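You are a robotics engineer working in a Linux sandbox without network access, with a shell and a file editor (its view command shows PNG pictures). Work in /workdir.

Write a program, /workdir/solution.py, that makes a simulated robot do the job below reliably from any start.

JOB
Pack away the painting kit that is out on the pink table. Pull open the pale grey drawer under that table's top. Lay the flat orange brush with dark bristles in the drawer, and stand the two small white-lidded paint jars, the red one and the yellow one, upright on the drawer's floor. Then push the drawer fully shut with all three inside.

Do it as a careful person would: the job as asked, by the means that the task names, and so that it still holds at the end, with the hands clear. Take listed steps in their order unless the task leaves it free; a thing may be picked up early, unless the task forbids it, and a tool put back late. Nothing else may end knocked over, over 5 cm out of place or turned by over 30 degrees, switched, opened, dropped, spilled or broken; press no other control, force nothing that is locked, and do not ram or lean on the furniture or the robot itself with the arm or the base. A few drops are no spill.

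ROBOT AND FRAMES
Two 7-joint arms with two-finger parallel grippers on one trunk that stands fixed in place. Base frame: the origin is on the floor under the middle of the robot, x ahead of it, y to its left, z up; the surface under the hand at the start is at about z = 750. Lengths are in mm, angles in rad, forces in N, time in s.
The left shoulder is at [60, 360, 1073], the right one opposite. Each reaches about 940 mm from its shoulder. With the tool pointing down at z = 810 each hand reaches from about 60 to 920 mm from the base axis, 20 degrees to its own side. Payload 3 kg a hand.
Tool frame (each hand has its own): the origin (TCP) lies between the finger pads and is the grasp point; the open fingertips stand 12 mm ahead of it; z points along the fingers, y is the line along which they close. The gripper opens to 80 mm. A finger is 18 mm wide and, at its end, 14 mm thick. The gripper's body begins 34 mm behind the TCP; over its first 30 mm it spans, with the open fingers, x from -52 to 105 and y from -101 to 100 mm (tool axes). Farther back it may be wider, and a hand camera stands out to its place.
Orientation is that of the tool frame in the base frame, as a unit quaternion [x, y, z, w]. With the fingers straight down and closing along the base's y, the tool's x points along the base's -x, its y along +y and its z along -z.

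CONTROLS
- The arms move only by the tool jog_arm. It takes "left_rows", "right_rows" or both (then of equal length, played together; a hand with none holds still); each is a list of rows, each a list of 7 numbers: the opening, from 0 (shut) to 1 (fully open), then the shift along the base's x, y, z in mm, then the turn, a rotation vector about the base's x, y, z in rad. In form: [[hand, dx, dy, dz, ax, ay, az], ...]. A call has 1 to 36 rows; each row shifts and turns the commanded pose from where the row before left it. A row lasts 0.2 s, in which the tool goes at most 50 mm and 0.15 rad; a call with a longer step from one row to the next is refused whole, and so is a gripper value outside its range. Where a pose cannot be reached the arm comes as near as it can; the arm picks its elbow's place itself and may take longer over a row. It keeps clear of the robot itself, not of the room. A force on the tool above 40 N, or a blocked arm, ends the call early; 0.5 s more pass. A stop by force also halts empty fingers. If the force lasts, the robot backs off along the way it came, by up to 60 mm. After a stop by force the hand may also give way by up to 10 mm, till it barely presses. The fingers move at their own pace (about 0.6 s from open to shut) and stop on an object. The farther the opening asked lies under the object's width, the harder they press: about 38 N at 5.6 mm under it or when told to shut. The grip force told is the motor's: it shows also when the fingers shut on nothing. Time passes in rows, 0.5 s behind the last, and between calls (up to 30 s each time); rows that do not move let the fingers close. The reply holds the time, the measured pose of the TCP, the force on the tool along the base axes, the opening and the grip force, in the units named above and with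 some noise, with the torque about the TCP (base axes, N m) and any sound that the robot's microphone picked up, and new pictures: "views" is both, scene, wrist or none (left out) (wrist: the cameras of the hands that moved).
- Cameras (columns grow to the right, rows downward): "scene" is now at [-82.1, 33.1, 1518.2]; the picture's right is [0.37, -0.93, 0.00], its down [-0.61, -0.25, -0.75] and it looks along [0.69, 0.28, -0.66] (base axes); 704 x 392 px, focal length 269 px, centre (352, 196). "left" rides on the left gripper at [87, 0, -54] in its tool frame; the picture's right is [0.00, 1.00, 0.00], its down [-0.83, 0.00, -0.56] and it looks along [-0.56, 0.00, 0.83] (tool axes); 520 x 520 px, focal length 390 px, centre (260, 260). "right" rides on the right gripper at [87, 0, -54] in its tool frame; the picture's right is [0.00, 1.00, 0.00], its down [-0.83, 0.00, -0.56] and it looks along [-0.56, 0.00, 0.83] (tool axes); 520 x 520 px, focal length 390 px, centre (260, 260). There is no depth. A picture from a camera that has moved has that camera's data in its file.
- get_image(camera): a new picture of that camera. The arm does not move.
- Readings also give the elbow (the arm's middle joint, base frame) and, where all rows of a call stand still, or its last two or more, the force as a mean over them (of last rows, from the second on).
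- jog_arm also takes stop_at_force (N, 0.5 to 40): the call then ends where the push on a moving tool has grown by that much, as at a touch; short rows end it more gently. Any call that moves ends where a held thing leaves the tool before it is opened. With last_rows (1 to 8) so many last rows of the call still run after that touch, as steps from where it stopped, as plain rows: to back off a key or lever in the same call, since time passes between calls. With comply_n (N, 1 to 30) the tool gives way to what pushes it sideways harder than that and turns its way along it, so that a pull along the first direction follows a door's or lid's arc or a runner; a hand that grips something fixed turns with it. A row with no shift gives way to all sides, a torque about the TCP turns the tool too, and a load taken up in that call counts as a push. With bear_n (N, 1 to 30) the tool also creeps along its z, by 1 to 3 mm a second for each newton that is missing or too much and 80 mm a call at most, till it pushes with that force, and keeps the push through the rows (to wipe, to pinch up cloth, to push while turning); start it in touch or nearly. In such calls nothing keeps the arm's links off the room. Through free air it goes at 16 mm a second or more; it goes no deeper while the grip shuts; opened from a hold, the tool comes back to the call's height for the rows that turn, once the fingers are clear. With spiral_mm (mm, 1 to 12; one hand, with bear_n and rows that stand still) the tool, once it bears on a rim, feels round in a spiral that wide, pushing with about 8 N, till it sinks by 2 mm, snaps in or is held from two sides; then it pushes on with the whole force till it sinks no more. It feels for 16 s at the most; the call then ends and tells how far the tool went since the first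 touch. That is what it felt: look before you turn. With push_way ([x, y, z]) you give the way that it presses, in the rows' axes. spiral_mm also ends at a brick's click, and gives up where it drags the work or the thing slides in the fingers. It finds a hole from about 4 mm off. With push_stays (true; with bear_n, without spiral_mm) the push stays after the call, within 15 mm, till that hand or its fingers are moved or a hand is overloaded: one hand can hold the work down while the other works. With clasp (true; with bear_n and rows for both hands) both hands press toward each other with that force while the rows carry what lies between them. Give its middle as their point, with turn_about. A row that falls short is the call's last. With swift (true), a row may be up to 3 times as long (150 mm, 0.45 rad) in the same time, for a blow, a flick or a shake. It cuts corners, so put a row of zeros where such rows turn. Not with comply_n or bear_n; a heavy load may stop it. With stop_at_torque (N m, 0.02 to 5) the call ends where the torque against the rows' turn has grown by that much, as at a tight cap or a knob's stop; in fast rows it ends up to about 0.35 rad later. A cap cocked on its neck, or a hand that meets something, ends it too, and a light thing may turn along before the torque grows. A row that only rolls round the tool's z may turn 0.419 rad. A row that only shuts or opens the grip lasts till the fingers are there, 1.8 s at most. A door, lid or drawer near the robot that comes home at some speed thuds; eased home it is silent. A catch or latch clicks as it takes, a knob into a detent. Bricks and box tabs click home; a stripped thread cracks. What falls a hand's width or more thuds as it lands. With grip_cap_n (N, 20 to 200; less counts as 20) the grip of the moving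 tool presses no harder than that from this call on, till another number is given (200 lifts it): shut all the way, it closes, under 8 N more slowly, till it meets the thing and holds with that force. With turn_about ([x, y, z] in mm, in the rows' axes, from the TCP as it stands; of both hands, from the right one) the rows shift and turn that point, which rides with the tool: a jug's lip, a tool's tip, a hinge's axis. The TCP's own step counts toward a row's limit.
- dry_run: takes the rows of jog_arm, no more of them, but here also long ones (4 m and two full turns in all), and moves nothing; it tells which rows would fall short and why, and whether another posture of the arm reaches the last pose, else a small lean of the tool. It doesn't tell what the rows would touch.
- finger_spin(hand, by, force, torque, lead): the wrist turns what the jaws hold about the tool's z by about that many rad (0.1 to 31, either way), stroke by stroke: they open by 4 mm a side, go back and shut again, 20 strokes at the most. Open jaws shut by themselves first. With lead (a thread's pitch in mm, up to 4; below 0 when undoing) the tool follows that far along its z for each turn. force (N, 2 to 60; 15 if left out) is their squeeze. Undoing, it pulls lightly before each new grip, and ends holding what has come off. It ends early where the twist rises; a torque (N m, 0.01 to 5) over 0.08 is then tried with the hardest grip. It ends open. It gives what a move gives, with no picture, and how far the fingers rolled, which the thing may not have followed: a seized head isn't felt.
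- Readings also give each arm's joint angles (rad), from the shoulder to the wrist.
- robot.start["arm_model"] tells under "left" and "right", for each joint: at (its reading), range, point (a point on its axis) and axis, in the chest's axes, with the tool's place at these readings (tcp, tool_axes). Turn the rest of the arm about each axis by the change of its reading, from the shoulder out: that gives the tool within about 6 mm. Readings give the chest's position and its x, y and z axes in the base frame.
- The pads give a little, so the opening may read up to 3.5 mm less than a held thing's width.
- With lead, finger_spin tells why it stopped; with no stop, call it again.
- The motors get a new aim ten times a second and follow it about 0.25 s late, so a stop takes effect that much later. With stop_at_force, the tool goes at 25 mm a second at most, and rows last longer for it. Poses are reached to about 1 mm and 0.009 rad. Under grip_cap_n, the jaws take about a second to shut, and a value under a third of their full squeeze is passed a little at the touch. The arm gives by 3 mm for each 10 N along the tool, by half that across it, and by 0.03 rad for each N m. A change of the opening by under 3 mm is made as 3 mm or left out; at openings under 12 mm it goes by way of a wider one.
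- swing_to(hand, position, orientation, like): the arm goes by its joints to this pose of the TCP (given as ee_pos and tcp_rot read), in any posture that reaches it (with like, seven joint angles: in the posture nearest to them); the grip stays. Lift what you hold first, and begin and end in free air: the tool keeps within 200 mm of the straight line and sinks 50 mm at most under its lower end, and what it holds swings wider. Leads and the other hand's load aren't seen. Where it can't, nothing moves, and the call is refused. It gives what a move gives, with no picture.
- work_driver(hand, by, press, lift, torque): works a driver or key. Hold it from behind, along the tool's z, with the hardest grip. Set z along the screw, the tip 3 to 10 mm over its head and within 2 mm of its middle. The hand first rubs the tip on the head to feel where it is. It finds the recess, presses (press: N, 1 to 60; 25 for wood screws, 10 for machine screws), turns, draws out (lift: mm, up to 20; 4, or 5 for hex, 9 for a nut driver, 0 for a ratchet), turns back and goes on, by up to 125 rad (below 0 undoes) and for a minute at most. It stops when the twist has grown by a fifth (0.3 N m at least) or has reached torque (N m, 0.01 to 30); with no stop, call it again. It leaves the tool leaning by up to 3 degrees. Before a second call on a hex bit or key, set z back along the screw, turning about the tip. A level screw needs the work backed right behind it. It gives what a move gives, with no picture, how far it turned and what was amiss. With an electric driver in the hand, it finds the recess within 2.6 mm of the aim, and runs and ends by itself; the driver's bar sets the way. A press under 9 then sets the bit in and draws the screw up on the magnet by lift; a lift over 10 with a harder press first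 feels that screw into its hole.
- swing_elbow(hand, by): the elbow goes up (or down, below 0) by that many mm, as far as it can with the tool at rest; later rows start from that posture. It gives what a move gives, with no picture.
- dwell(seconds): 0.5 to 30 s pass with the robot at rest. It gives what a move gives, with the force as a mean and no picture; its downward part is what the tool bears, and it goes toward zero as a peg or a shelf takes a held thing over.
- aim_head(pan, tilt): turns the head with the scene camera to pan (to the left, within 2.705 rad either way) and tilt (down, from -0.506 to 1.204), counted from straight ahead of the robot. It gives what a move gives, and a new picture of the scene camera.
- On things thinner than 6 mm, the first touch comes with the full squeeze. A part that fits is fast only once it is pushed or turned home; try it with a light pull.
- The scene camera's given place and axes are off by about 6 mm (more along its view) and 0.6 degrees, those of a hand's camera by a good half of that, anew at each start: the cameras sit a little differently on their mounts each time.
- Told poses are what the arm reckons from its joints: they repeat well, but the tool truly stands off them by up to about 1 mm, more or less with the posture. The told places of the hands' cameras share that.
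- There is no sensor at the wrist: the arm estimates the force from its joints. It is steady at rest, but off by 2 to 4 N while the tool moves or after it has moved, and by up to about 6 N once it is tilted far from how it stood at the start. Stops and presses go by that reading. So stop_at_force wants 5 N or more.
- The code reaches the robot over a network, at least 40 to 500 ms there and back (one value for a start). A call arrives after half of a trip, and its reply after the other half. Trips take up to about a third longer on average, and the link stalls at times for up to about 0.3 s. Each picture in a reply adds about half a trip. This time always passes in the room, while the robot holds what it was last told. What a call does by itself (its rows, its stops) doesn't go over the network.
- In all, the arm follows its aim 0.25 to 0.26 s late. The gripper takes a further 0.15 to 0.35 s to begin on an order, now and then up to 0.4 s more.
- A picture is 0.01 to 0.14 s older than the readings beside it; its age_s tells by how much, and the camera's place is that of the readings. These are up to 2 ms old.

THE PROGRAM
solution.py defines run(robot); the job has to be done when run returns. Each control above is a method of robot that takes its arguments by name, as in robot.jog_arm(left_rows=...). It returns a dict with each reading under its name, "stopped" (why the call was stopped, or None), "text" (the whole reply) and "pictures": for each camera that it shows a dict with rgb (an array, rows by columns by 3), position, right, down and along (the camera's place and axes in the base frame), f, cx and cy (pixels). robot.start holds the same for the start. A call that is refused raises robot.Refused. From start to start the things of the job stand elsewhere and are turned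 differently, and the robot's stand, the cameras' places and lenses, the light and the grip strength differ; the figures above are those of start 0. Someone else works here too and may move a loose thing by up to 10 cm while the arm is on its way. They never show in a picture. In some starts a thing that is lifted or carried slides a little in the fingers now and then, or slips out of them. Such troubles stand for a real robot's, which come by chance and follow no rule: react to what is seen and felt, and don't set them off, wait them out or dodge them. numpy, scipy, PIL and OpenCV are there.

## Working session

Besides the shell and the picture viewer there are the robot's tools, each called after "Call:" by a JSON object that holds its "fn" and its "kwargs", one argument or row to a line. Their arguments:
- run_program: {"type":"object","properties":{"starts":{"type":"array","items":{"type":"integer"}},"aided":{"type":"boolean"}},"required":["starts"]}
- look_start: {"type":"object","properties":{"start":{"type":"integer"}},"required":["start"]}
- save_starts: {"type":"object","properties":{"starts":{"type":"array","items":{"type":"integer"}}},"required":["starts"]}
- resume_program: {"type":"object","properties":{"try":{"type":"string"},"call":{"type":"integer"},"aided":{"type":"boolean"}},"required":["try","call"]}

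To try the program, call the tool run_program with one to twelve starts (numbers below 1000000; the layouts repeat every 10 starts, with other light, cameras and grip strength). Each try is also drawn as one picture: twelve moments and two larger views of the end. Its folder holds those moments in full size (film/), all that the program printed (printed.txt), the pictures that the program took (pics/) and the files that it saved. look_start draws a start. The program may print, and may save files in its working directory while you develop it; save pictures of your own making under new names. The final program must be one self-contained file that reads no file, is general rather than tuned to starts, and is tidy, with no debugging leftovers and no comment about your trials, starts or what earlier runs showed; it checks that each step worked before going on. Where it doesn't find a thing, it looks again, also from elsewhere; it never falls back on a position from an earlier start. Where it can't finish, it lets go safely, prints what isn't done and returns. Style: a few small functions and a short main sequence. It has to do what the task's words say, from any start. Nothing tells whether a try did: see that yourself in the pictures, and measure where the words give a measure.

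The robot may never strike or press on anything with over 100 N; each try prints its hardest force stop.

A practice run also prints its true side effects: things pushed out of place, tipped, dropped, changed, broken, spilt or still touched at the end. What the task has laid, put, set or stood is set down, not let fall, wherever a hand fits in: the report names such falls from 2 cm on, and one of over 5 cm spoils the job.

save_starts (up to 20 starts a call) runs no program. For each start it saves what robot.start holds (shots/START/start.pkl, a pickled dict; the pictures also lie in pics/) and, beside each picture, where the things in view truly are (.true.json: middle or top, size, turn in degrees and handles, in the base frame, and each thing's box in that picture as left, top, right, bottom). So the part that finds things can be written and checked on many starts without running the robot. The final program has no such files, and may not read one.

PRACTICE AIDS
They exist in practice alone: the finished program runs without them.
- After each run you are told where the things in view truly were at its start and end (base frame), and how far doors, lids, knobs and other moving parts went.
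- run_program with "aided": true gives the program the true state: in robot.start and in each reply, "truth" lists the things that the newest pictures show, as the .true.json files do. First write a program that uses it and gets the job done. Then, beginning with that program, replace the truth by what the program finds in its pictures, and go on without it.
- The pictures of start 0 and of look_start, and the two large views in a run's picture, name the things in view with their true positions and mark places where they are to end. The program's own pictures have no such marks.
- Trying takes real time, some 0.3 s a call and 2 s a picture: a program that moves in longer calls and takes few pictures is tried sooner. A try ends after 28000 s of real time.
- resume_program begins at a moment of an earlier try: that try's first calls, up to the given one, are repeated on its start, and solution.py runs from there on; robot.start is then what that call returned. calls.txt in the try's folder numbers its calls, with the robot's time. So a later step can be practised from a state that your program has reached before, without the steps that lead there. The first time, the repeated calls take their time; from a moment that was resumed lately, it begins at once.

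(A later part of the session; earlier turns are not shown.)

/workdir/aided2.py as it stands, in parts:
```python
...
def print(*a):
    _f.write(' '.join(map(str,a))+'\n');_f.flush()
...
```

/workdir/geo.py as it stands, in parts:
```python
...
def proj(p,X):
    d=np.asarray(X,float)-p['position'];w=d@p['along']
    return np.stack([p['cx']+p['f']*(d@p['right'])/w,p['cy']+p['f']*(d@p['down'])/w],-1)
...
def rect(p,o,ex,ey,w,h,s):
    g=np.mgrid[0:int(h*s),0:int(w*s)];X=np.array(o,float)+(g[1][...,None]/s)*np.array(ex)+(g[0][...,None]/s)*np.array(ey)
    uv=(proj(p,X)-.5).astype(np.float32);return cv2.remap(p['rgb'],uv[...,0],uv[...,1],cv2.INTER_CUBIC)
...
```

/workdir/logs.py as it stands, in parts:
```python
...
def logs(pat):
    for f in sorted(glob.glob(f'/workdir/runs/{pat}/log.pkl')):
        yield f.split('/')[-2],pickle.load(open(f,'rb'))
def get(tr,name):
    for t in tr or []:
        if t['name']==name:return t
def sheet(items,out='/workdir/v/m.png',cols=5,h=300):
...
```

```bash
cd /workdir && cat geo.py logs.py mont.py && ls runs
```

```text
import json,numpy as np,cv2
def load(f):
    f=f.replace('.png','')
    d=json.load(open(f+'.json'));d={k:np.array(v) if isinstance(v,list) else v for k,v in d.items()}
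    d['rgb']=cv2.imread(f+'.png')[...,::-1].copy();return d
def ray(p,u,v):
    return p['along']+p['right']*(u-p['cx'])/p['f']+p['down']*(v-p['cy'])/p['f']
def onz(p,u,v,z):
    r=ray(p,u,v);return p['position']+r*(z-p['position'][2])/r[2]
def onx(p,u,v,x):
    r=ray(p,u,v);return p['position']+r*(x-p['position'][0])/r[0]
def proj(p,X):
    d=np.asarray(X,float)-p['position'];w=d@p['along']
    return np.stack([p['cx']+p['f']*(d@p['right'])/w,p['cy']+p['f']*(d@p['down'])/w],-1)
def tri(obs):
    A=np.zeros((3,3));b=np.zeros(3)
    for p,u,v in obs:
        r=ray(p,u,v);r/=np.linalg.norm(r);M=np.eye(3)-np.outer(r,r);A+=M;b+=M@p['position']
    return np.linalg.solve(A,b)
def rect(p,o,ex,ey,w,h,s):
    g=np.mgrid[0:int(h*s),0:int(w*s)];X=np.array(o,float)+(g[1][...,None]/s)*np.array(ex)+(g[0][...,None]/s)*np.array(ey)
    uv=(proj(p,X)-.5).astype(np.float32);return cv2.remap(p['rgb'],uv[...,0],uv[...,1],cv2.INTER_CUBIC)
def grid(im,a0,b0,s,step=20,sa=1,sb=1):
    im=im.copy()
    for k in range(0,int(im.shape[1]/s),step):
        cv2.line(im,(int(k*s),0),(int(k*s),im.shape[0]),(0,255,0),1) if 0 else None
        cv2.putText(im,str(a0+sa*k),(int(k*s)+1,10),0,.33,(255,255,0))
        for j in range(0,int(im.shape[0]/s),step): cv2.circle(im,(int(k*s),int(j*s)),1,(0,255,0),-1)
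    for j in range(0,int(im.shape[0]/s),step): cv2.putText(im,str(b0+sb*j),(0,int(j*s)+4),0,.33,(255,255,0))
    return im
import pickle,glob,numpy as np,cv2
def logs(pat):
    for f in sorted(glob.glob(f'/workdir/runs/{pat}/log.pkl')):
        yield f.split('/')[-2],pickle.load(open(f,'rb'))
def get(tr,name):
    for t in tr or []:
        if t['name']==name:return t
def sheet(items,out='/workdir/v/m.png',cols=5,h=300):
    ims=[]
    for lab,im in items:
        s=h/max(im.shape[:2]);im=cv2.resize(im,None,fx=s,fy=s,interpolation=cv2.INTER_AREA if s<1 else cv2.INTER_CUBIC)
        if im.ndim==2: im=np.dstack([im]*3)
        c=np.zeros((h,h,3),np.uint8);c[:im.shape[0],:im.shape[1]]=im[:h,:h,::-1];cv2.putText(c,lab,(3,13),0,.42,(0,255,255),1);ims.append(c)
    while len(ims)%cols: ims.append(np.zeros_like(ims[0]))
    cv2.imwrite(out,np.vstack([np.hstack(ims[i:i+cols]) for i in range(0,len(ims),cols)]))
import sys,cv2,numpy as np,glob
def mont(files,out,cols=3,h=520):
    ims=[]
    for f in files:
        im=cv2.imread(f); s=min(h/im.shape[0],h/im.shape[1]) if im.shape[1]>im.shape[0] else h/im.shape[0]
        im=cv2.resize(im,None,fx=s,fy=s,interpolation=cv2.INTER_AREA if s<1 else cv2.INTER_CUBIC)
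        c=np.zeros((h,h,3),np.uint8);c[:im.shape[0],:im.shape[1]]=im[:h,:h]
        cv2.putText(c,'/'.join(f.split('/')[-3:]).replace('pics/','').replace('.png',''),(3,14),0,.45,(0,255,255),1)
        ims.append(c)
    while len(ims)%cols: ims.append(np.zeros_like(ims[0]))
    cv2.imwrite(out,np.vstack([np.hstack(ims[i:i+cols]) for i in range(0,len(ims),cols)]))
if __name__=='__main__':
    mont(sys.argv[4:],sys.argv[1],int(sys.argv[2]),int(sys.argv[3]))
002_start0
003_start0
004_start0
005_start0
006_start0
006_start3
006_start6
007_start1
007_start10
007_start12
007_start16
007_start2
007_start4
007_start5
007_start7
007_start8
007_start9
008_start0
008_start6
008_start8
```

```bash
cd /workdir && python3 -c "
from logs import *
items=[]
for n,L in logs('00[678]*'):
    for e in L:
        if e['tag']=='scene':
            items.append((n,e['pic']['rgb']));break
ims=[im for n,im in items][:12]
import numpy as np,cv2
rows=[np.hstack(ims[i:i+3]) for i in range(0,12,3)]
cv2.imwrite('v/m.png',np.vstack(rows)[...,::-1])
print([n for n,_ in items])
"
```

```text
['006_start0', '006_start3', '006_start6', '007_start1', '007_start10', '007_start12', '007_start16', '007_start2', '007_start4', '007_start5', '007_start7', '007_start8', '007_start9', '008_start0', '008_start6', '008_start8']
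```

View /workdir/v/m.png

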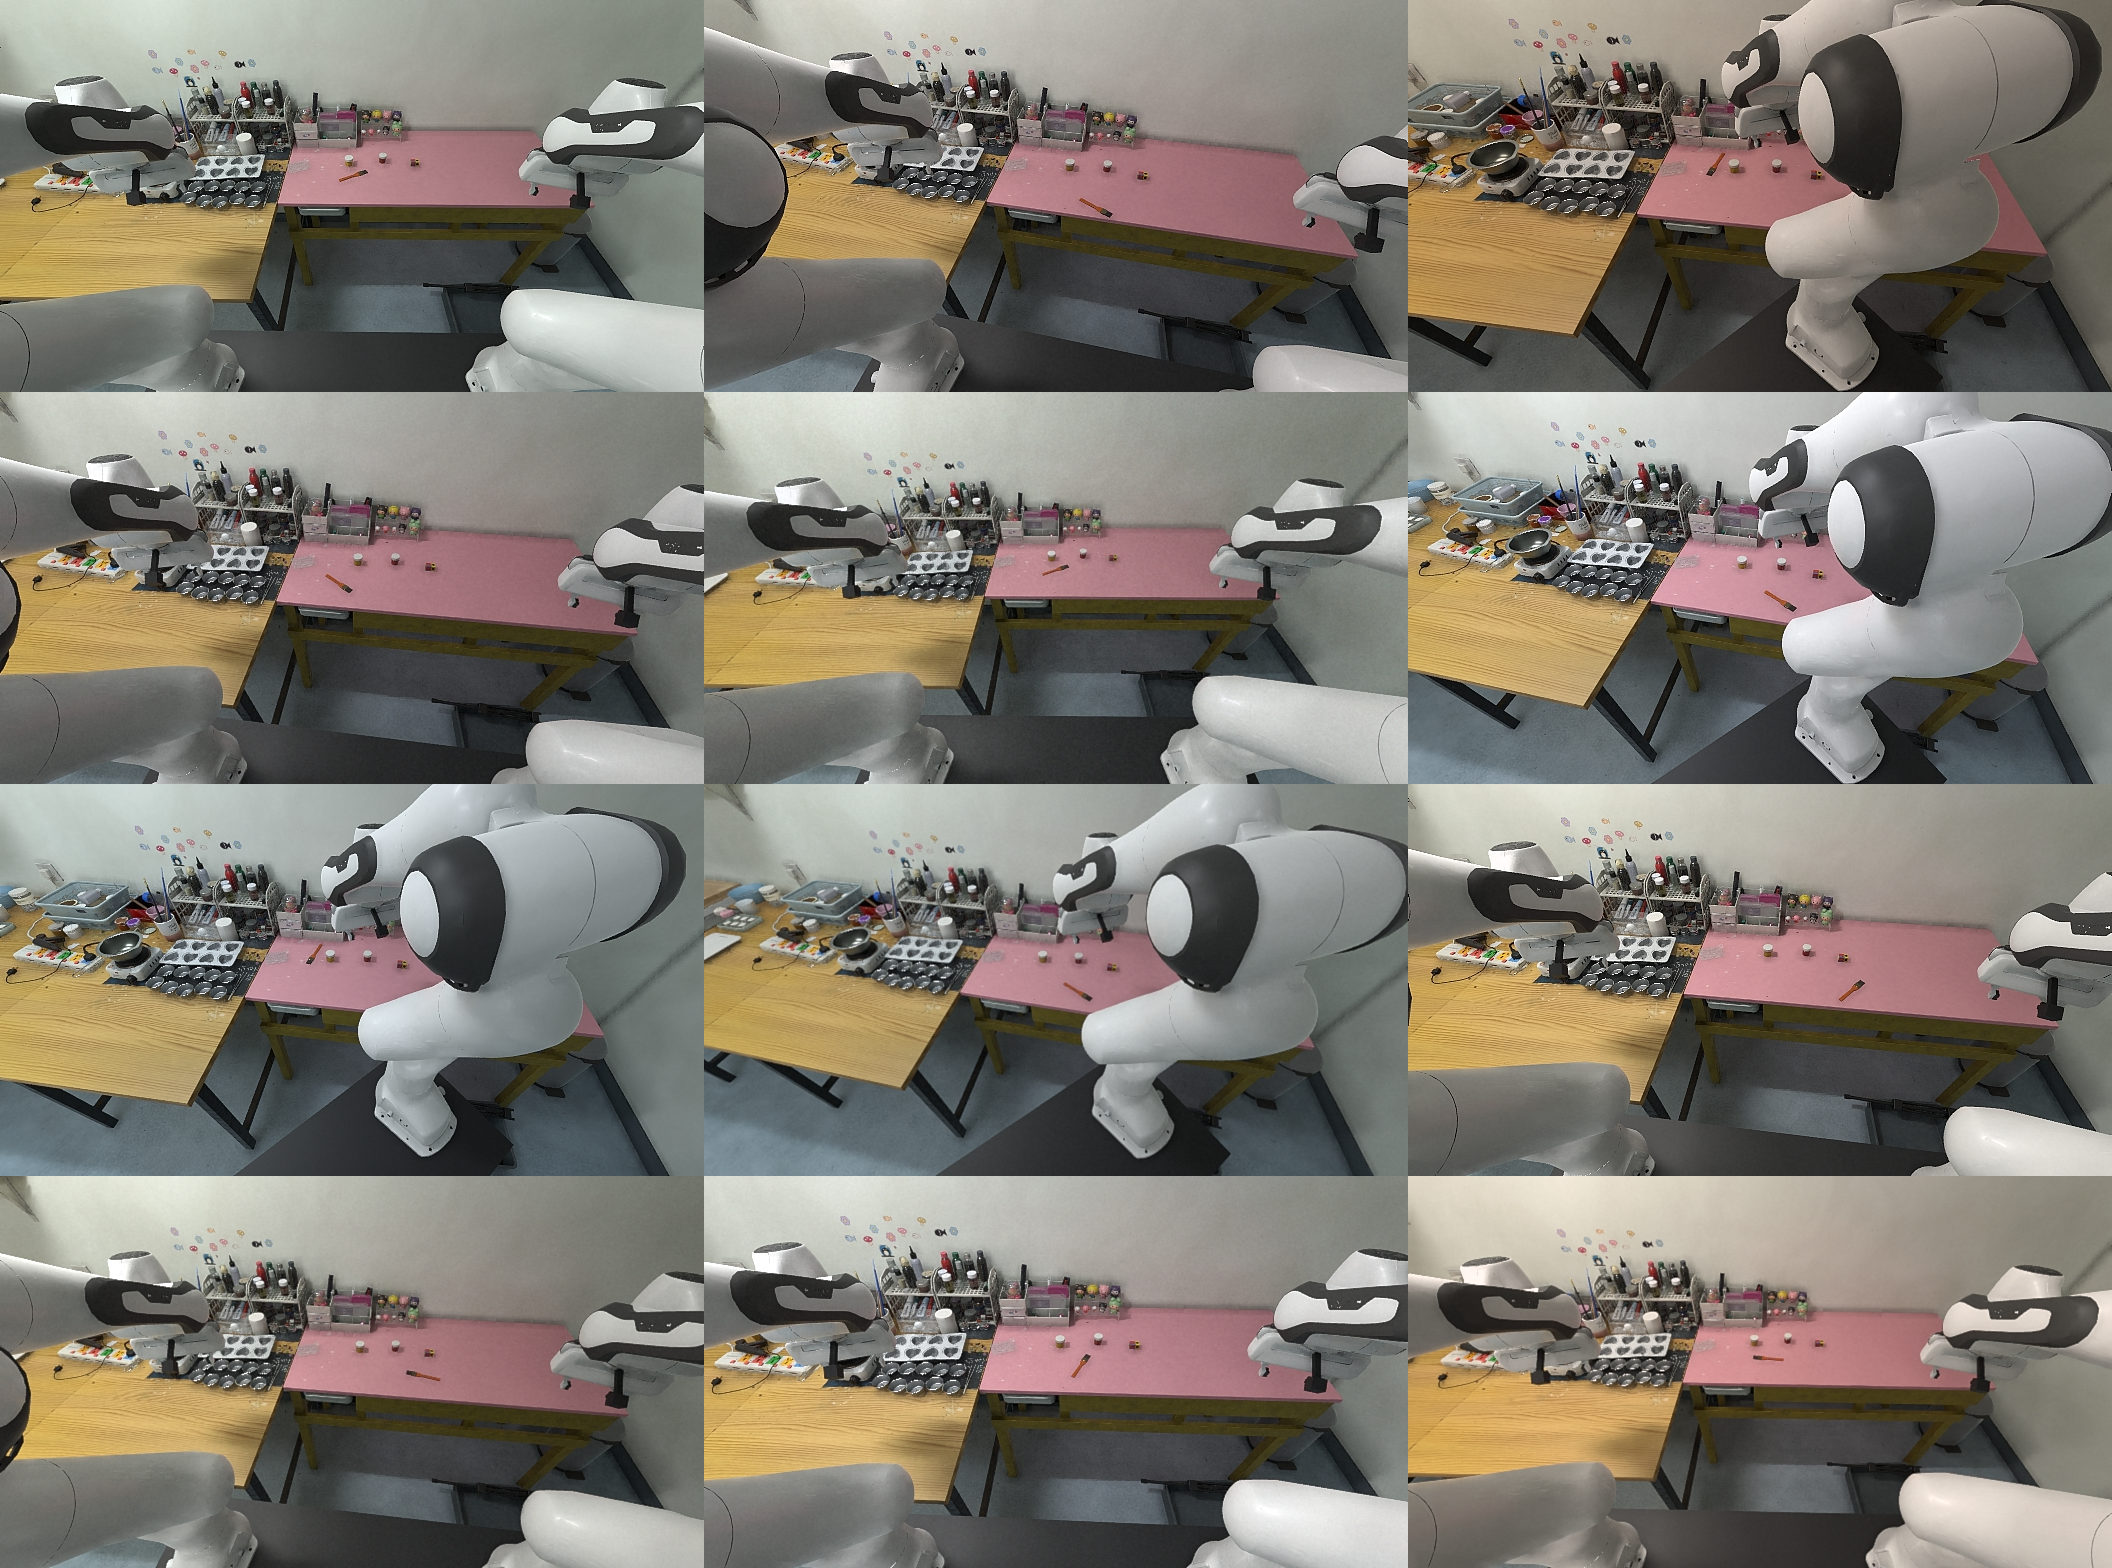

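```bash
cd /workdir && python3 -c "
from logs import *
items=[]
for n,L in list(logs('00[67]*'))[0:6:2]:
    for tag in ['front','cal','ajar','open','survey']:
        e=[e for e in L if e['tag']==tag][0]
        items.append((n+tag,e['pic']['rgb']))
sheet(items,cols=5,h=400)
"
```

```text
(no output)
```

View /workdir/v/m.png

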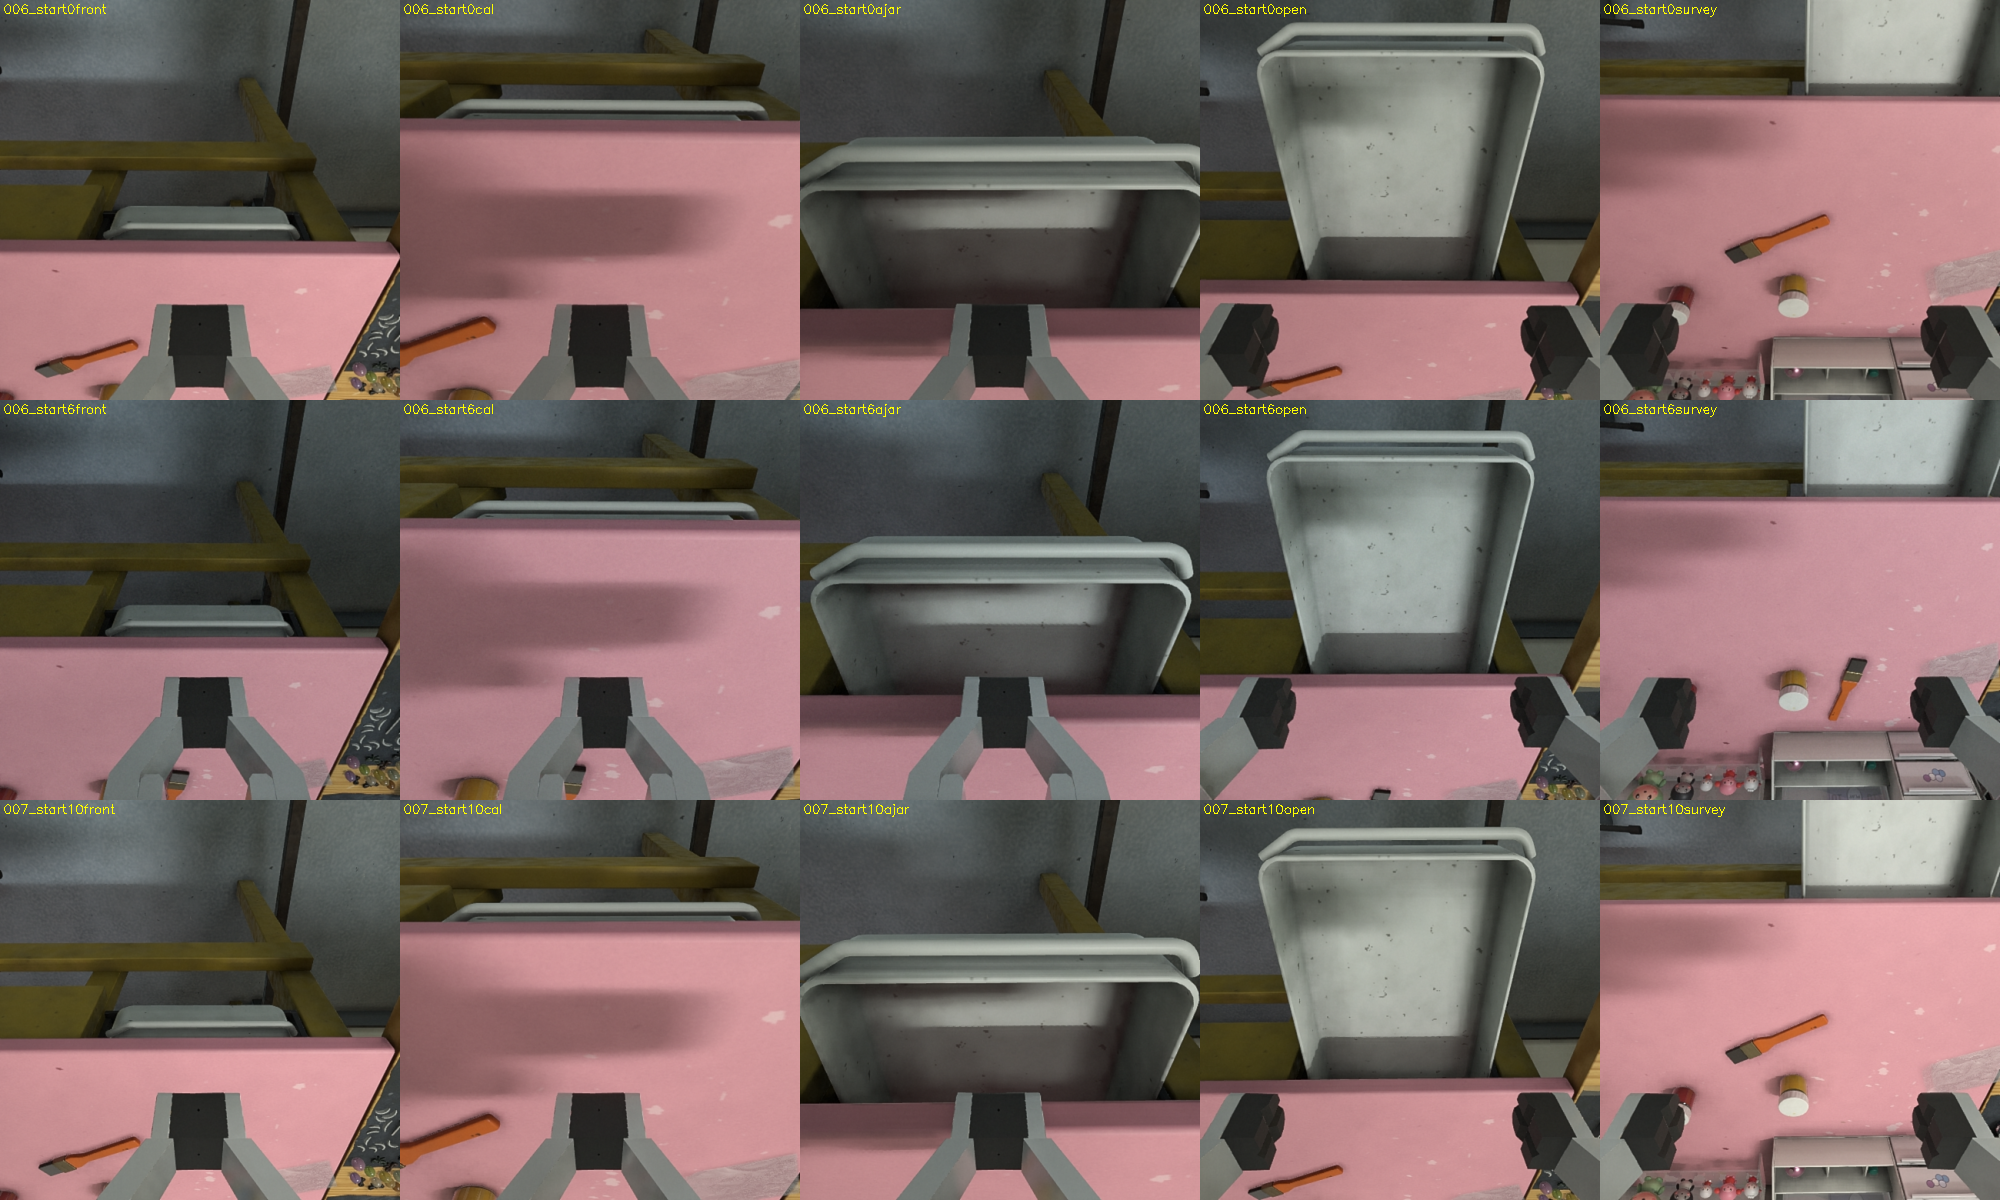

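```bash
cd /workdir && cat > st1.py <<'E'
from logs import *
from geo import *
np.set_printoptions(precision=2,suppress=True,linewidth=200)
def frame(L):
    for e in L:
        d=get(e['truth'],'pink table drawer')
        if d:
            ex=-np.array(d['axis']);ex/=np.linalg.norm(ex);o=np.array(d['centre'])-157*ex;o[2]=750
            return o,ex,np.cross([0,0,1.],ex)
def ch(rgb):
    l=np.log(rgb.astype(float)+4);return np.stack([l[...,0]-l[...,1],l[...,1]-l[...,2],l[...,1]],-1)
if __name__=='__main__':
  for n,L in logs('00[678]*'):
    o,ex,ey=frame(L);out=[]
    e=[e for e in L if e['tag']=='cal'][0];p=e['pic'];R=e['R']
    print(n,'cam',R.T@(p['position']-e['p']),R.T@p['along'],R.T@p['right'],p['f'],p['cx'],p['cy'])
    for tag in ['scene','front','cal','survey','brush','jar']:
        e=[e for e in L if e['tag']==tag][0];p=e['pic']
        g=np.mgrid[20:330:4,-420:100:4].reshape(2,-1).T;X=o+g[:,:1]*ex+g[:,1:]*ey
        uv=proj(p,X).astype(int);h,w=p['rgb'].shape[:2];k=(uv[:,0]>=0)&(uv[:,0]<w)&(uv[:,1]>=0)&(uv[:,1]<h)&((X-p['position'])@p['along']>0)
        c=ch(p['rgb'][uv[k,1],uv[k,0]]);c=c[c[:,0]>.2]
        out.append(f"{tag[:2]}{e.get('side','s')[0]} {np.median(c,0)}")
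    print('   ',' '.join(out))
E
python3 st1.py
```

```text
006_start0 cam [ 86.29   0.21 -53.87] [-0.56 -0.    0.83] [0. 1. 0.] 390.1 260.0 260.0
    scs [ 0.3  -0.04  4.95] frr [ 0.33 -0.02  4.95] car [ 0.34 -0.02  4.82] sur [ 0.34 -0.02  4.91] brl [ 0.37 -0.02  4.45] jar [ 0.33 -0.01  4.93]
006_start3 cam [ 86.98  -0.62 -53.65] [-0.56  0.    0.83] [ 0.  1. -0.] 390.1 260.0 260.0
    scs [ 0.34 -0.05  4.85] frr [ 0.31 -0.08  5.02] car [ 0.31 -0.07  5.  ] sur [ 0.31 -0.08  4.96] brl [ 0.35 -0.08  4.66] jar [ 0.31 -0.08  4.91]
006_start6 cam [ 86.01   0.67 -53.54] [-0.56 -0.    0.83] [-0.  1.  0.] 390.1 260.0 260.0
    scs [0.39 0.   4.8 ] frr [ 0.3  -0.05  4.84] car [ 0.31 -0.05  4.88] sur [ 0.3  -0.05  4.96] brr [ 0.31 -0.05  4.76] jar [ 0.31 -0.05  4.88]
007_start1 cam [ 86.81  -0.35 -52.93] [-0.56  0.    0.83] [-0.  1. -0.] 390.1 260.0 260.0
    scs [ 0.33 -0.06  4.87] frr [ 0.35 -0.02  5.01] car [ 0.35 -0.02  5.07] sur [ 0.35 -0.02  4.99] brl [ 0.33 -0.04  4.8 ] jar [ 0.35 -0.02  4.93]
007_start10 cam [ 87.09   0.11 -54.27] [-0.56 -0.    0.83] [-0.  1.  0.] 390.1 260.0 260.0
    scs [ 0.31 -0.05  4.92] frr [ 0.33 -0.02  5.  ] car [ 0.33 -0.02  4.93] sur [ 0.33 -0.02  5.07] brl [ 0.35 -0.01  4.58] jar [ 0.32 -0.02  4.9 ]
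007_start12 cam [ 87.16   0.14 -54.06] [-0.56  0.    0.83] [-0.  1. -0.] 390.1 260.0 260.0
    scs [ 0.31 -0.07  5.01] frr [ 0.3  -0.07  5.02] car [ 0.3  -0.07  5.04] sur [ 0.3  -0.07  5.01] brr [ 0.29 -0.07  5.04] jar [ 0.3  -0.07  5.  ]
007_start16 cam [ 86.48  -0.29 -53.7 ] [-0.56 -0.    0.83] [0. 1. 0.] 390.1 260.0 260.0
    scs [ 0.29 -0.08  4.93] frr [ 0.29 -0.07  4.91] car [ 0.29 -0.07  4.85] sur [ 0.29 -0.07  4.85] brr [ 0.3  -0.07  4.74] jar [ 0.29 -0.07  4.79]
007_start2 cam [ 86.3   -0.2  -53.69] [-0.56 -0.    0.83] [-0.  1. -0.] 390.1 260.0 260.0
    scs [ 0.3  -0.06  4.91] frr [ 0.35 -0.04  4.83] car [ 0.35 -0.04  4.8 ] sur [ 0.35 -0.04  4.82] brr [ 0.34 -0.03  4.96] jar [ 0.35 -0.04  4.81]
007_start4 cam [ 87.11  -0.17 -53.83] [-0.56 -0.    0.83] [-0.  1. -0.] 390.1 260.0 260.0
    scs [ 0.34 -0.03  4.98] frr [ 0.33 -0.02  5.03] car [ 0.33 -0.02  4.98] sur [ 0.33 -0.02  5.03] brr [ 0.34 -0.02  4.91] jar [ 0.33 -0.02  5.  ]
007_start5 cam [ 86.79  -0.25 -54.37] [-0.56  0.    0.83] [-0.  1. -0.] 390.1 260.0 260.0
    scs [ 0.33 -0.03  4.91] frr [ 0.35 -0.02  4.97] car [ 0.35 -0.02  5.05] sur [ 0.35 -0.02  5.  ] brr [ 0.33 -0.02  4.9 ] jar [ 0.35 -0.02  4.82]
007_start7 cam [ 87.02  -0.18 -54.35] [-0.56 -0.    0.83] [-0.  1. -0.] 390.1 260.0 260.0
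    scs [ 0.33 -0.06  5.  ] frr [ 0.34 -0.04  5.04] car [ 0.35 -0.04  4.95] sur [ 0.35 -0.04  4.98] brr [ 0.36 -0.04  4.83] jar [ 0.34 -0.04  4.92]
007_start8 cam [ 87.11  -0.42 -53.35] [-0.57  0.    0.82] [ 0.  1. -0.] 390.1 260.0 260.0
    scs [ 0.37 -0.01  4.96] frr [ 0.29 -0.04  5.02] car [ 0.29 -0.04  5.01] sur [ 0.29 -0.04  5.06] brr [ 0.27 -0.04  5.07] jar [ 0.29 -0.04  4.96]
007_start9 cam [ 86.61  -0.32 -53.23] [-0.57 -0.    0.82] [-0.  1.  0.] 390.1 260.0 260.0
    scs [ 0.3  -0.07  4.98] frr [ 0.28 -0.06  5.02] car [ 0.28 -0.06  5.04] sur [ 0.28 -0.06  5.  ] brl [ 0.33 -0.05  4.84] jar [ 0.27 -0.06  5.02]
008_start0 cam [ 86.31   0.27 -53.73] [-0.56 -0.    0.83] [-0.  1.  0.] 390.1 260.0 260.0
    scs [ 0.3  -0.04  4.95] frr [ 0.34 -0.02  4.9 ] car [ 0.34 -0.02  4.81] sur [ 0.34 -0.02  4.91] brl [ 0.37 -0.02  4.47] jar [ 0.33 -0.01  4.86]
008_start6 cam [ 86.31  -0.21 -53.83] [-0.56  0.    0.83] [0. 1. 0.] 390.1 260.0 260.0
    scs [0.39 0.   4.8 ] frr [ 0.3  -0.05  4.84] car [ 0.31 -0.05  4.88] sur [ 0.3  -0.05  4.96] brr [ 0.31 -0.05  4.77] jar [ 0.3  -0.05  4.88]
008_start8 cam [ 86.9   -0.57 -53.5 ] [-0.56  0.    0.83] [0. 1. 0.] 390.1 260.0 260.0
    scs [ 0.37 -0.01  4.96] frr [ 0.29 -0.04  5.02] car [ 0.29 -0.04  5.01] sur [ 0.29 -0.04  5.05] brr [ 0.27 -0.04  5.07] jar [ 0.29 -0.04  4.97]
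```

```bash
cd /workdir && cat > st2.py <<'E'
from logs import *
from geo import *
import sys
items=[]
for n,L in logs(sys.argv[1]):
    for e in L:
        if e['tag'] in sys.argv[2].split(','):
            for nm in ('red paint jar','yellow paint jar'):
                j=get(e['truth'],nm)
                if not j: continue
                p=e['pic'];c=np.array(j['centre']);uv=proj(p,c);d=(c-p['position'])@p['along'];r=int(45*p['f']/d)
                if not (r*.3<uv[0]<520-r*.3 and r*.3<uv[1]<520-r*.3):continue
                im=cv2.getRectSubPix(p['rgb'],(2*r,2*r),tuple(map(float,uv)))
                items.append((n[-2:]+e['tag'],im))
k=int(sys.argv[3]) if len(sys.argv)>3 else 1
items=items[::k][:60];print(len(items))
sheet(items,cols=10,h=190)
E
python3 st2.py '008*' jar,jar_down,jar_stood,packed,survey
```

```text
51
```

View /workdir/v/m.png

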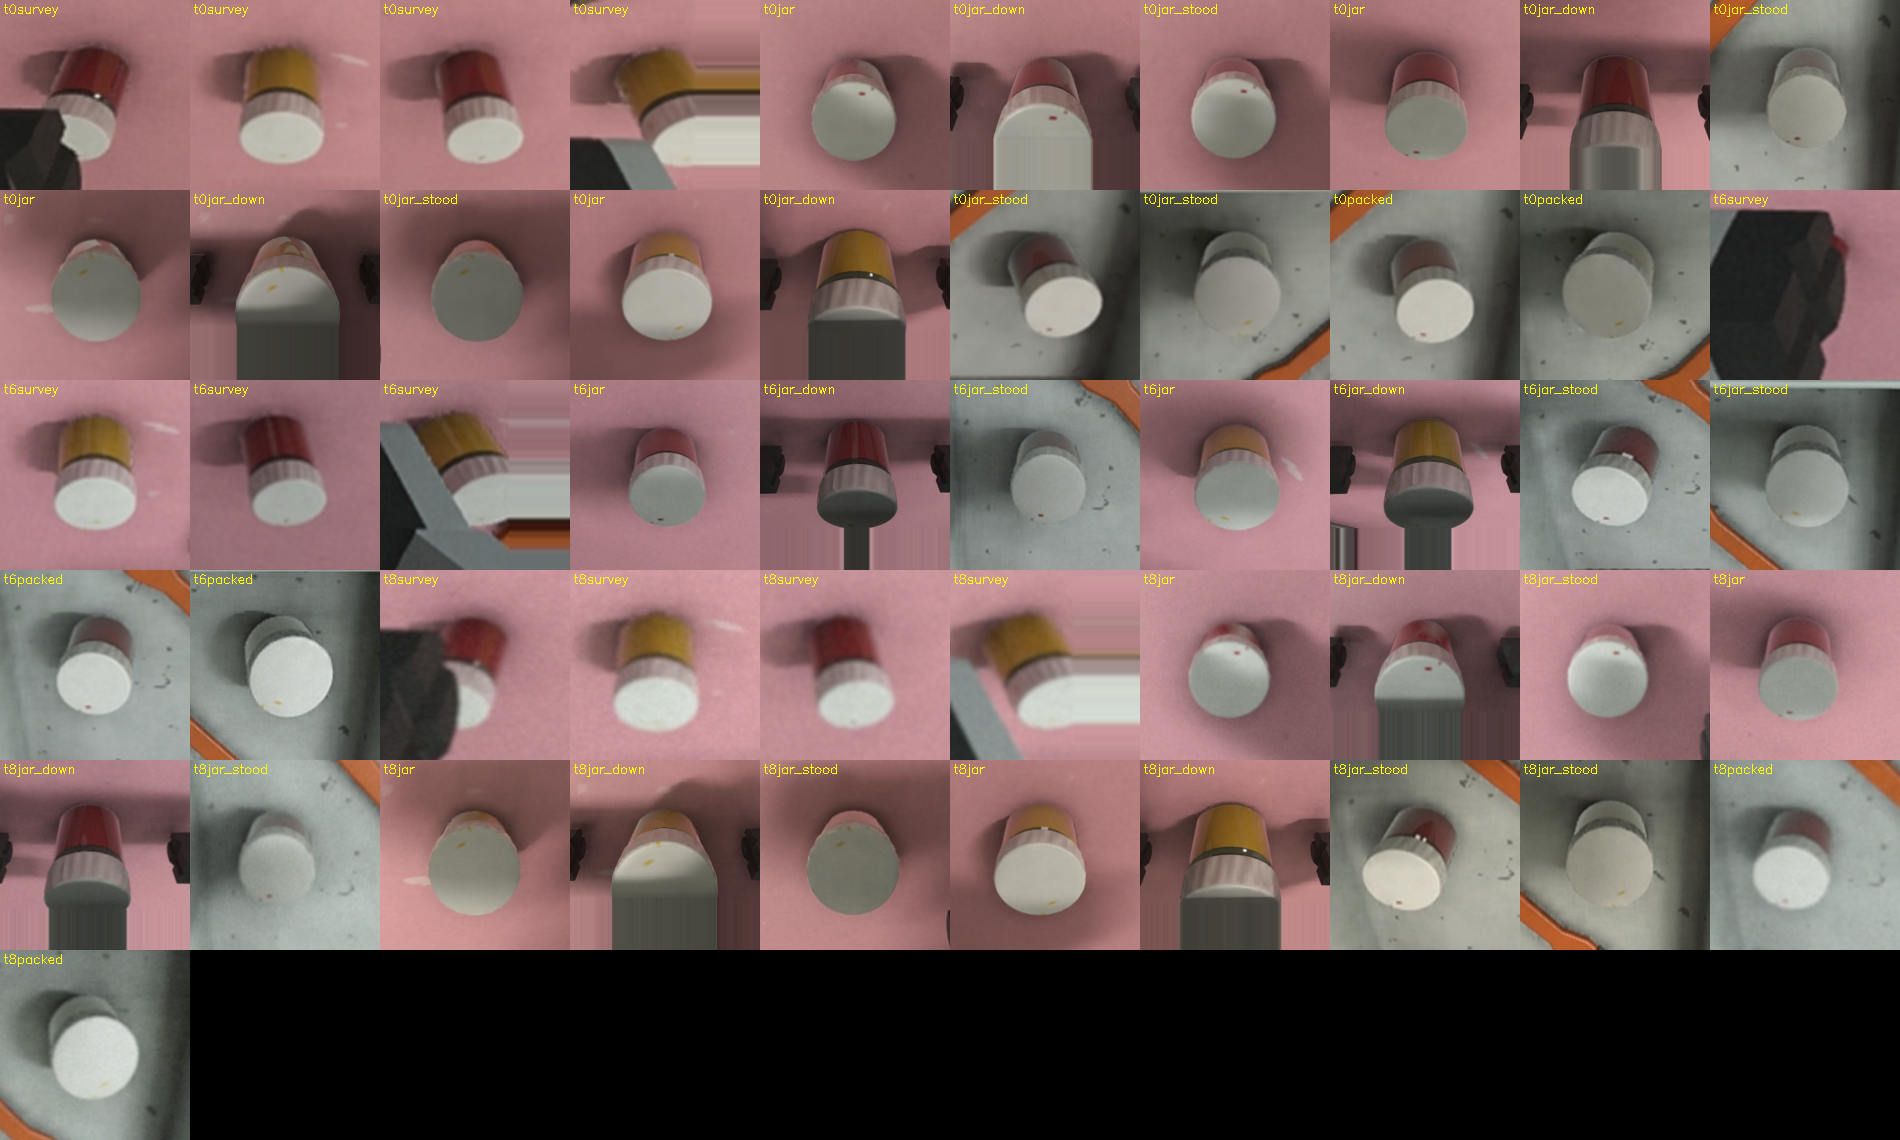

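```bash
cd /workdir && cat > st3.py <<'E'
from logs import *
from geo import *
from st1 import *
import collections
S=collections.defaultdict(list)
def samp(p,X,r=1):
    uv=proj(p,X).astype(int);h,w=p['rgb'].shape[:2]
    if not(3<uv[0]<w-3 and 3<uv[1]<370):return None
    return np.median(ch(p['rgb'][uv[1]-r:uv[1]+r+1,uv[0]-r:uv[0]+r+1]).reshape(-1,3),0)
for n,L in logs('00[678]*'):
    o,ex,ey=frame(L)
    for e in L:
        p=e['pic']
        if e['tag'] not in('survey','brush','jar','packed','brush_laid','refind'):continue
        for nm in ('red paint jar','yellow paint jar'):
            j=get(e['truth'],nm)
            if not j:continue
            c=np.array(j['centre']);d=p['position']-c;ang=np.degrees(np.arctan2(np.hypot(*d[:2]),d[2]));d[2]=0;d/=np.linalg.norm(d)
            where='T' if c[2]>750 else 'D'
            if j['tilt']>20:continue
            s=samp(p,c+d*16+[0,0,-8])
            if s is not None:S[(nm[:3],'body',where,int(ang//10*10))].append(s)
            s=samp(p,c+[0,0,20])
            if s is not None:S[('lid',where)].append(s)
        b=get(e['truth'],'orange flat brush')
        if b:
            c=np.array(b['centre']);t=np.radians(b['yaw']);h=np.array([np.cos(t),np.sin(t),0]);where='T' if c[2]>750 else 'D'
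            for nm,sx in(('handle',12),('ferrule',35),('bristle',56)):
                s=samp(p,c+h*sx+[0,0,3])
                if s is not None:S[(nm,where)].append(s)
        if e['tag']=='packed':
            S[('floor',)].append(samp(p,o-30*ex-[0,0,87],5))
for k in sorted(S,key=str):
    a=np.array([s for s in S[k] if s is not None]);print(k,len(a),'min',a.min(0),'med',np.median(a,0),'max',a.max(0))
print()
for n,L in logs('00[67]*'):
    o,ex,ey=frame(L);b=[get(e['truth'],'orange flat brush') for e in L if get(e['truth'],'orange flat brush')][0];c=np.array(b['centre'])
    print(n,round((c-o)@ex),round((c-o)@ey),round(b['yaw']-np.degrees(np.arctan2(ex[1],ex[0]))),[round(np.hypot(c[0]-60,c[1]-y)) for y in(360,-360)])
print(get(L[0]['truth'],'red paint jar'));print([t['name'] for t in L[0]['truth']])
E
python3 st3.py
```

```text
('bristle', 'D') 30 min [0.04 0.05 3.04] med [0.11 0.13 3.63] max [0.2  0.22 4.04]
('bristle', 'T') 29 min [0.02 0.04 2.94] med [0.09 0.09 3.91] max [0.17 0.22 4.19]
('ferrule', 'D') 30 min [0.07 0.25 4.06] med [0.13 0.3  4.57] max [0.16 0.36 5.07]
('ferrule', 'T') 39 min [0.06 0.27 3.85] med [0.12 0.32 4.44] max [0.16 0.37 5.08]
('floor',) 14 min [-0.07 -0.01  5.06] med [-0.02  0.03  5.17] max [0.01 0.05 5.24]
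('handle', 'D') 30 min [0.48 0.32 4.28] med [0.62 0.63 4.55] max [0.71 0.87 4.84]
('handle', 'T') 38 min [0.41 0.3  4.14] med [0.64 0.71 4.48] max [0.71 0.87 4.86]
('lid', 'D') 28 min [-0.05 -0.    4.84] med [0.   0.04 5.3 ] max [0.03 0.08 5.4 ]
('lid', 'T') 53 min [-0.06  0.01  4.74] med [0.   0.05 5.  ] max [0.05 0.1  5.51]
('red', 'body', 'D', 30) 14 min [-0.01  0.01  4.11] med [0.21 0.04 4.23] max [0.23 0.08 4.84]
('red', 'body', 'T', 10) 5 min [ 0.31 -0.01  4.3 ] med [0.35 0.02 4.47] max [0.37 0.02 4.51]
('red', 'body', 'T', 20) 6 min [ 0.22 -0.06  4.13] med [ 0.38 -0.02  4.35] max [0.59 0.03 4.54]
('red', 'body', 'T', 30) 16 min [ 0.4  -0.09  3.85] med [ 0.56 -0.04  4.07] max [ 0.61 -0.02  4.25]
('yel', 'body', 'D', 10) 8 min [-0.08  0.03  4.52] med [-0.02  0.09  4.58] max [0.   0.14 4.66]
('yel', 'body', 'D', 20) 6 min [-0.07  0.07  4.48] med [-0.02  0.09  4.64] max [-0.01  0.12  4.68]
('yel', 'body', 'T', 10) 4 min [0.22 0.07 4.39] med [0.25 0.09 4.51] max [0.31 0.34 4.58]
('yel', 'body', 'T', 20) 6 min [0.1  0.06 3.97] med [0.31 0.12 4.45] max [0.43 0.14 4.65]
('yel', 'body', 'T', 30) 14 min [ 0.29 -0.01  4.29] med [0.34 0.45 4.57] max [0.39 0.56 4.82]
('yel', 'body', 'T', 40) 3 min [0.25 0.67 4.45] med [0.26 0.96 4.49] max [0.28 0.96 4.54]
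('yel', 'body', 'T', 50) 36 min [0.26 0.37 3.97] med [0.33 0.85 4.39] max [0.41 1.05 4.6 ]
('yel', 'body', 'T', 60) 1 min [0.4  0.79 4.32] med [0.4  0.79 4.32] max [0.4  0.79 4.32]

006_start0 160 -127 -63 [801, 810]
006_start3 46 -230 -117 [659, 666]
006_start6 267 -35 168 [1059, 651]
007_start1 116 -44 -126 [663, 803]
007_start10 160 -127 -63 [801, 810]
007_start12 90 -276 -120 [934, 402]
007_start16 267 -35 168 [1059, 651]
007_start2 89 -277 -120 [934, 401]
007_start4 79 -416 -42 [833, 603]
007_start5 111 -366 77 [822, 647]
007_start7 128 -187 -27 [758, 709]
007_start8 143 -169 85 [805, 776]
007_start9 67 -15 146 [645, 721]
{'name': 'red paint jar', 'centre': [830.0, -170.0, 768.0], 'size': [32.0, 32.0, 37.0], 'yaw': -90.0, 'tilt': 0, 'foot_top_z': [750.0, 787.0]}
['pink table drawer', 'orange flat brush', 'red paint jar', 'yellow paint jar', 'candle tin', 'candle tin', 'candle tin', 'candle tin', 'candle tin', 'hot plate dial', 'candle tin', 'candle tin', 'candle tin', 'candle tin', 'steel melting pot', 'candle tin']
```

```bash
cd /workdir && cat > st4.py <<'E'
from logs import *
from geo import *
from st1 import *
items=[]
for n,L in list(logs('00[67]*'))[::2]:
    o,ex,ey=frame(L)
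    for tag,x0 in(('front',-100),('cal',-100),('open',-250),('shut',-100)):
        es=[e for e in L if e['tag']==tag]
        if not es: items.append(('',np.zeros((9,9,3),np.uint8)));continue
        im=rect(es[0]['pic'],o+ex*x0-ey*150+[0,0,-35],ey,ex,300,300 if tag=='open' else 150,1)
        items.append((n[-2:]+tag,im))
sheet(items,cols=8,h=250)
E
python3 st4.py
```

```text
(no output)
```

View /workdir/v/m.png

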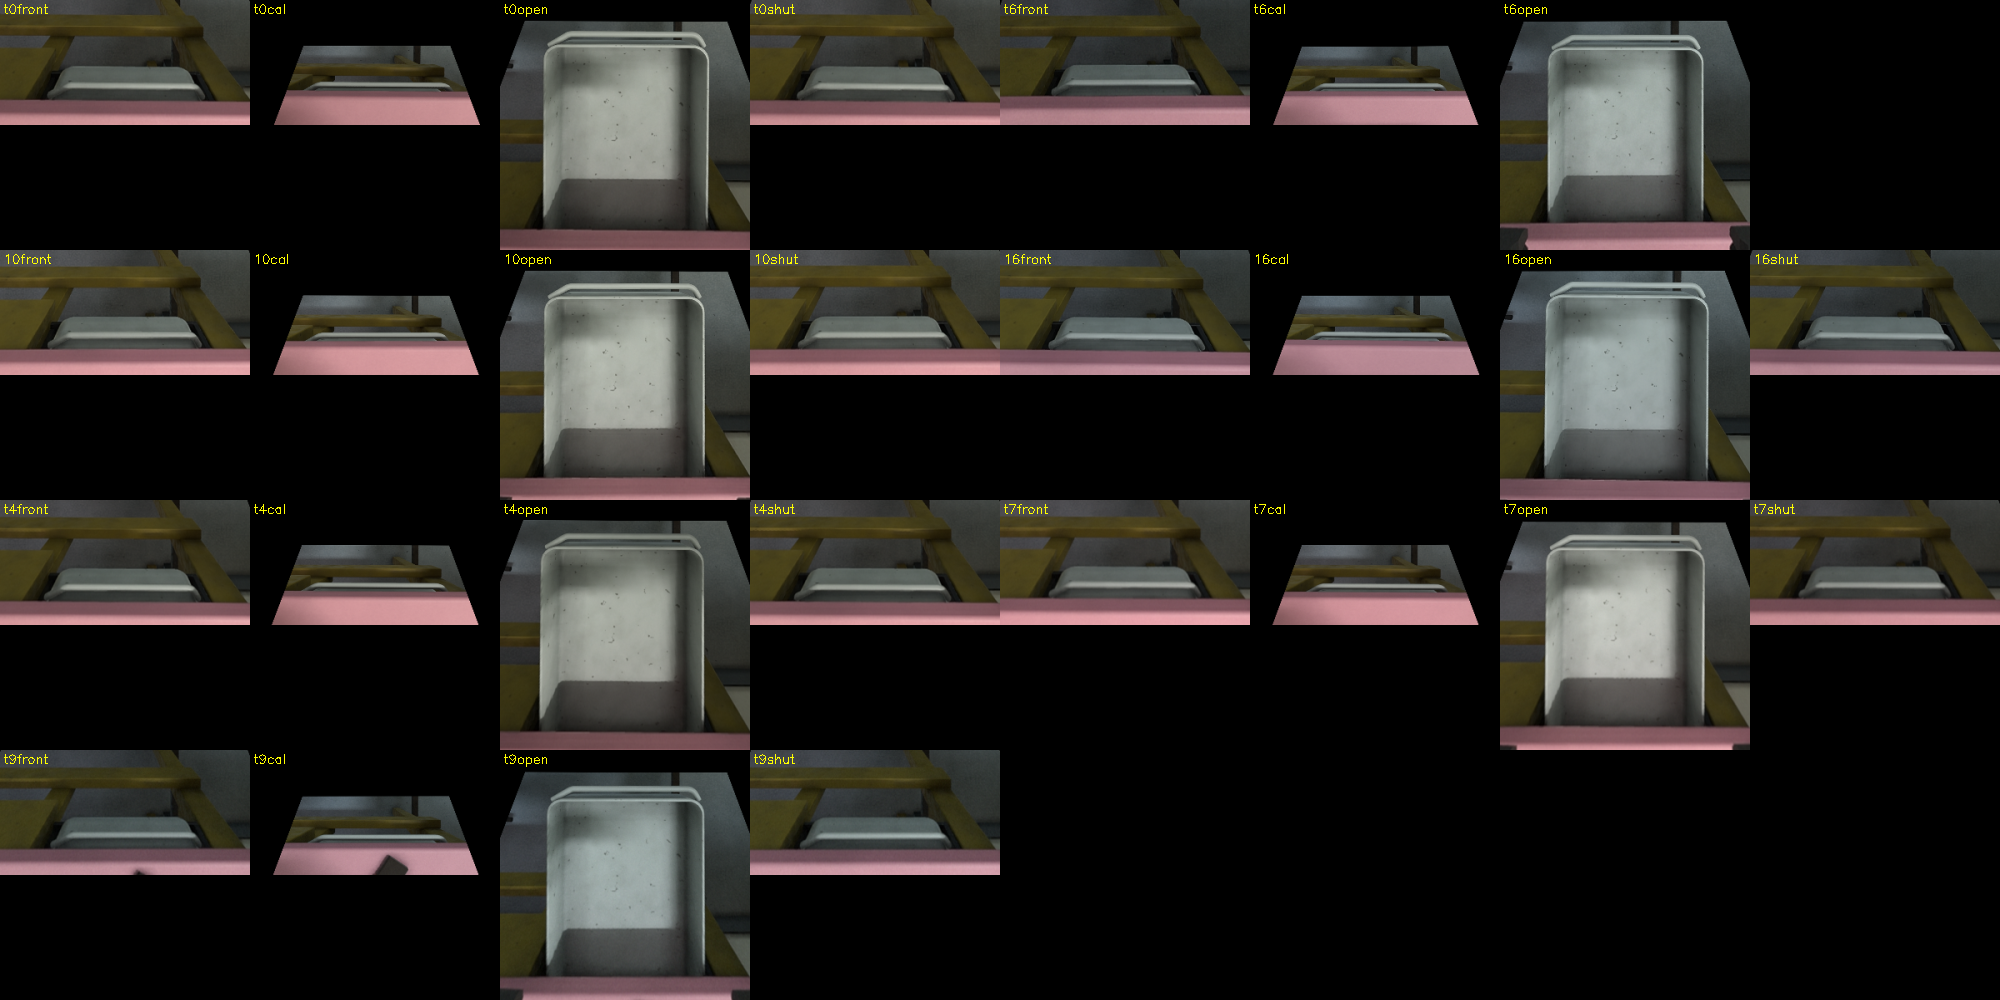

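```bash
cd /workdir && cat > st5.py <<'E'
from logs import *
from geo import *
from st1 import *
items=[]
for n,L in logs('00[678]*'):
    for tag in('cal',):
        p=[e for e in L if e['tag']==tag][0]['pic'];g=cv2.GaussianBlur(p['rgb'].astype(np.float32),(0,0),1).max(-1)
        roi=g[340:,190:330];lo=np.percentile(roi,8);hi=np.percentile(roi,60)
        m=np.zeros(g.shape,np.uint8);m[340:,190:330]=roi<lo+.35*(hi-lo)
        k,lab,st,c=cv2.connectedComponentsWithStats(m);i=1+st[1:,4].argmax()
        print(n,round(lo),round(hi),st[i],c[i])
        im=p['rgb'].copy();cs,_=cv2.findContours((lab==i).astype(np.uint8),0,1);cv2.drawContours(im,cs,-1,(0,255,0),1)
        items.append((n,im[340:,170:350]))
sheet(items[:12],cols=6,h=320)
E
python3 st5.py
```

```text
006_start0 32 137 [ 218  397   83  106 7777] [259.51 447.99]
006_start3 39 174 [ 230  374   76   97 6485] [267.59 420.35]
006_start6 35 132 [ 231  361   71   91 5680] [265.46 404.76]
007_start1 43 184 [ 230  382   75   98 6516] [266.8  429.07]
007_start10 38 171 [ 220  381   77  100 6756] [257.97 429.08]
007_start12 47 177 [ 216  367   76   98 6450] [254.35 414.12]
007_start16 37 140 [ 221  383   80  116 7427] [260.03 433.65]
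007_start2 38 167 [ 204  394   79  102 7074] [243.96 443.71]
007_start4 34 193 [ 198  388   83  103 7501] [239.99 438.16]
007_start5 41 178 [ 222  378   77   99 6702] [259.79 425.81]
007_start7 35 184 [ 225  376   75   94 6286] [262.28 421.6 ]
007_start8 37 172 [ 211  375   75   96 6460] [248.95 421.1 ]
007_start9 35 157 [ 228  372   71   93 5857] [262.84 416.36]
008_start0 31 136 [ 218  397   83  106 7773] [259.53 447.98]
008_start6 35 131 [ 231  361   71   91 5679] [265.45 404.76]
008_start8 37 171 [ 211  375   75   96 6446] [249.01 421.11]
```

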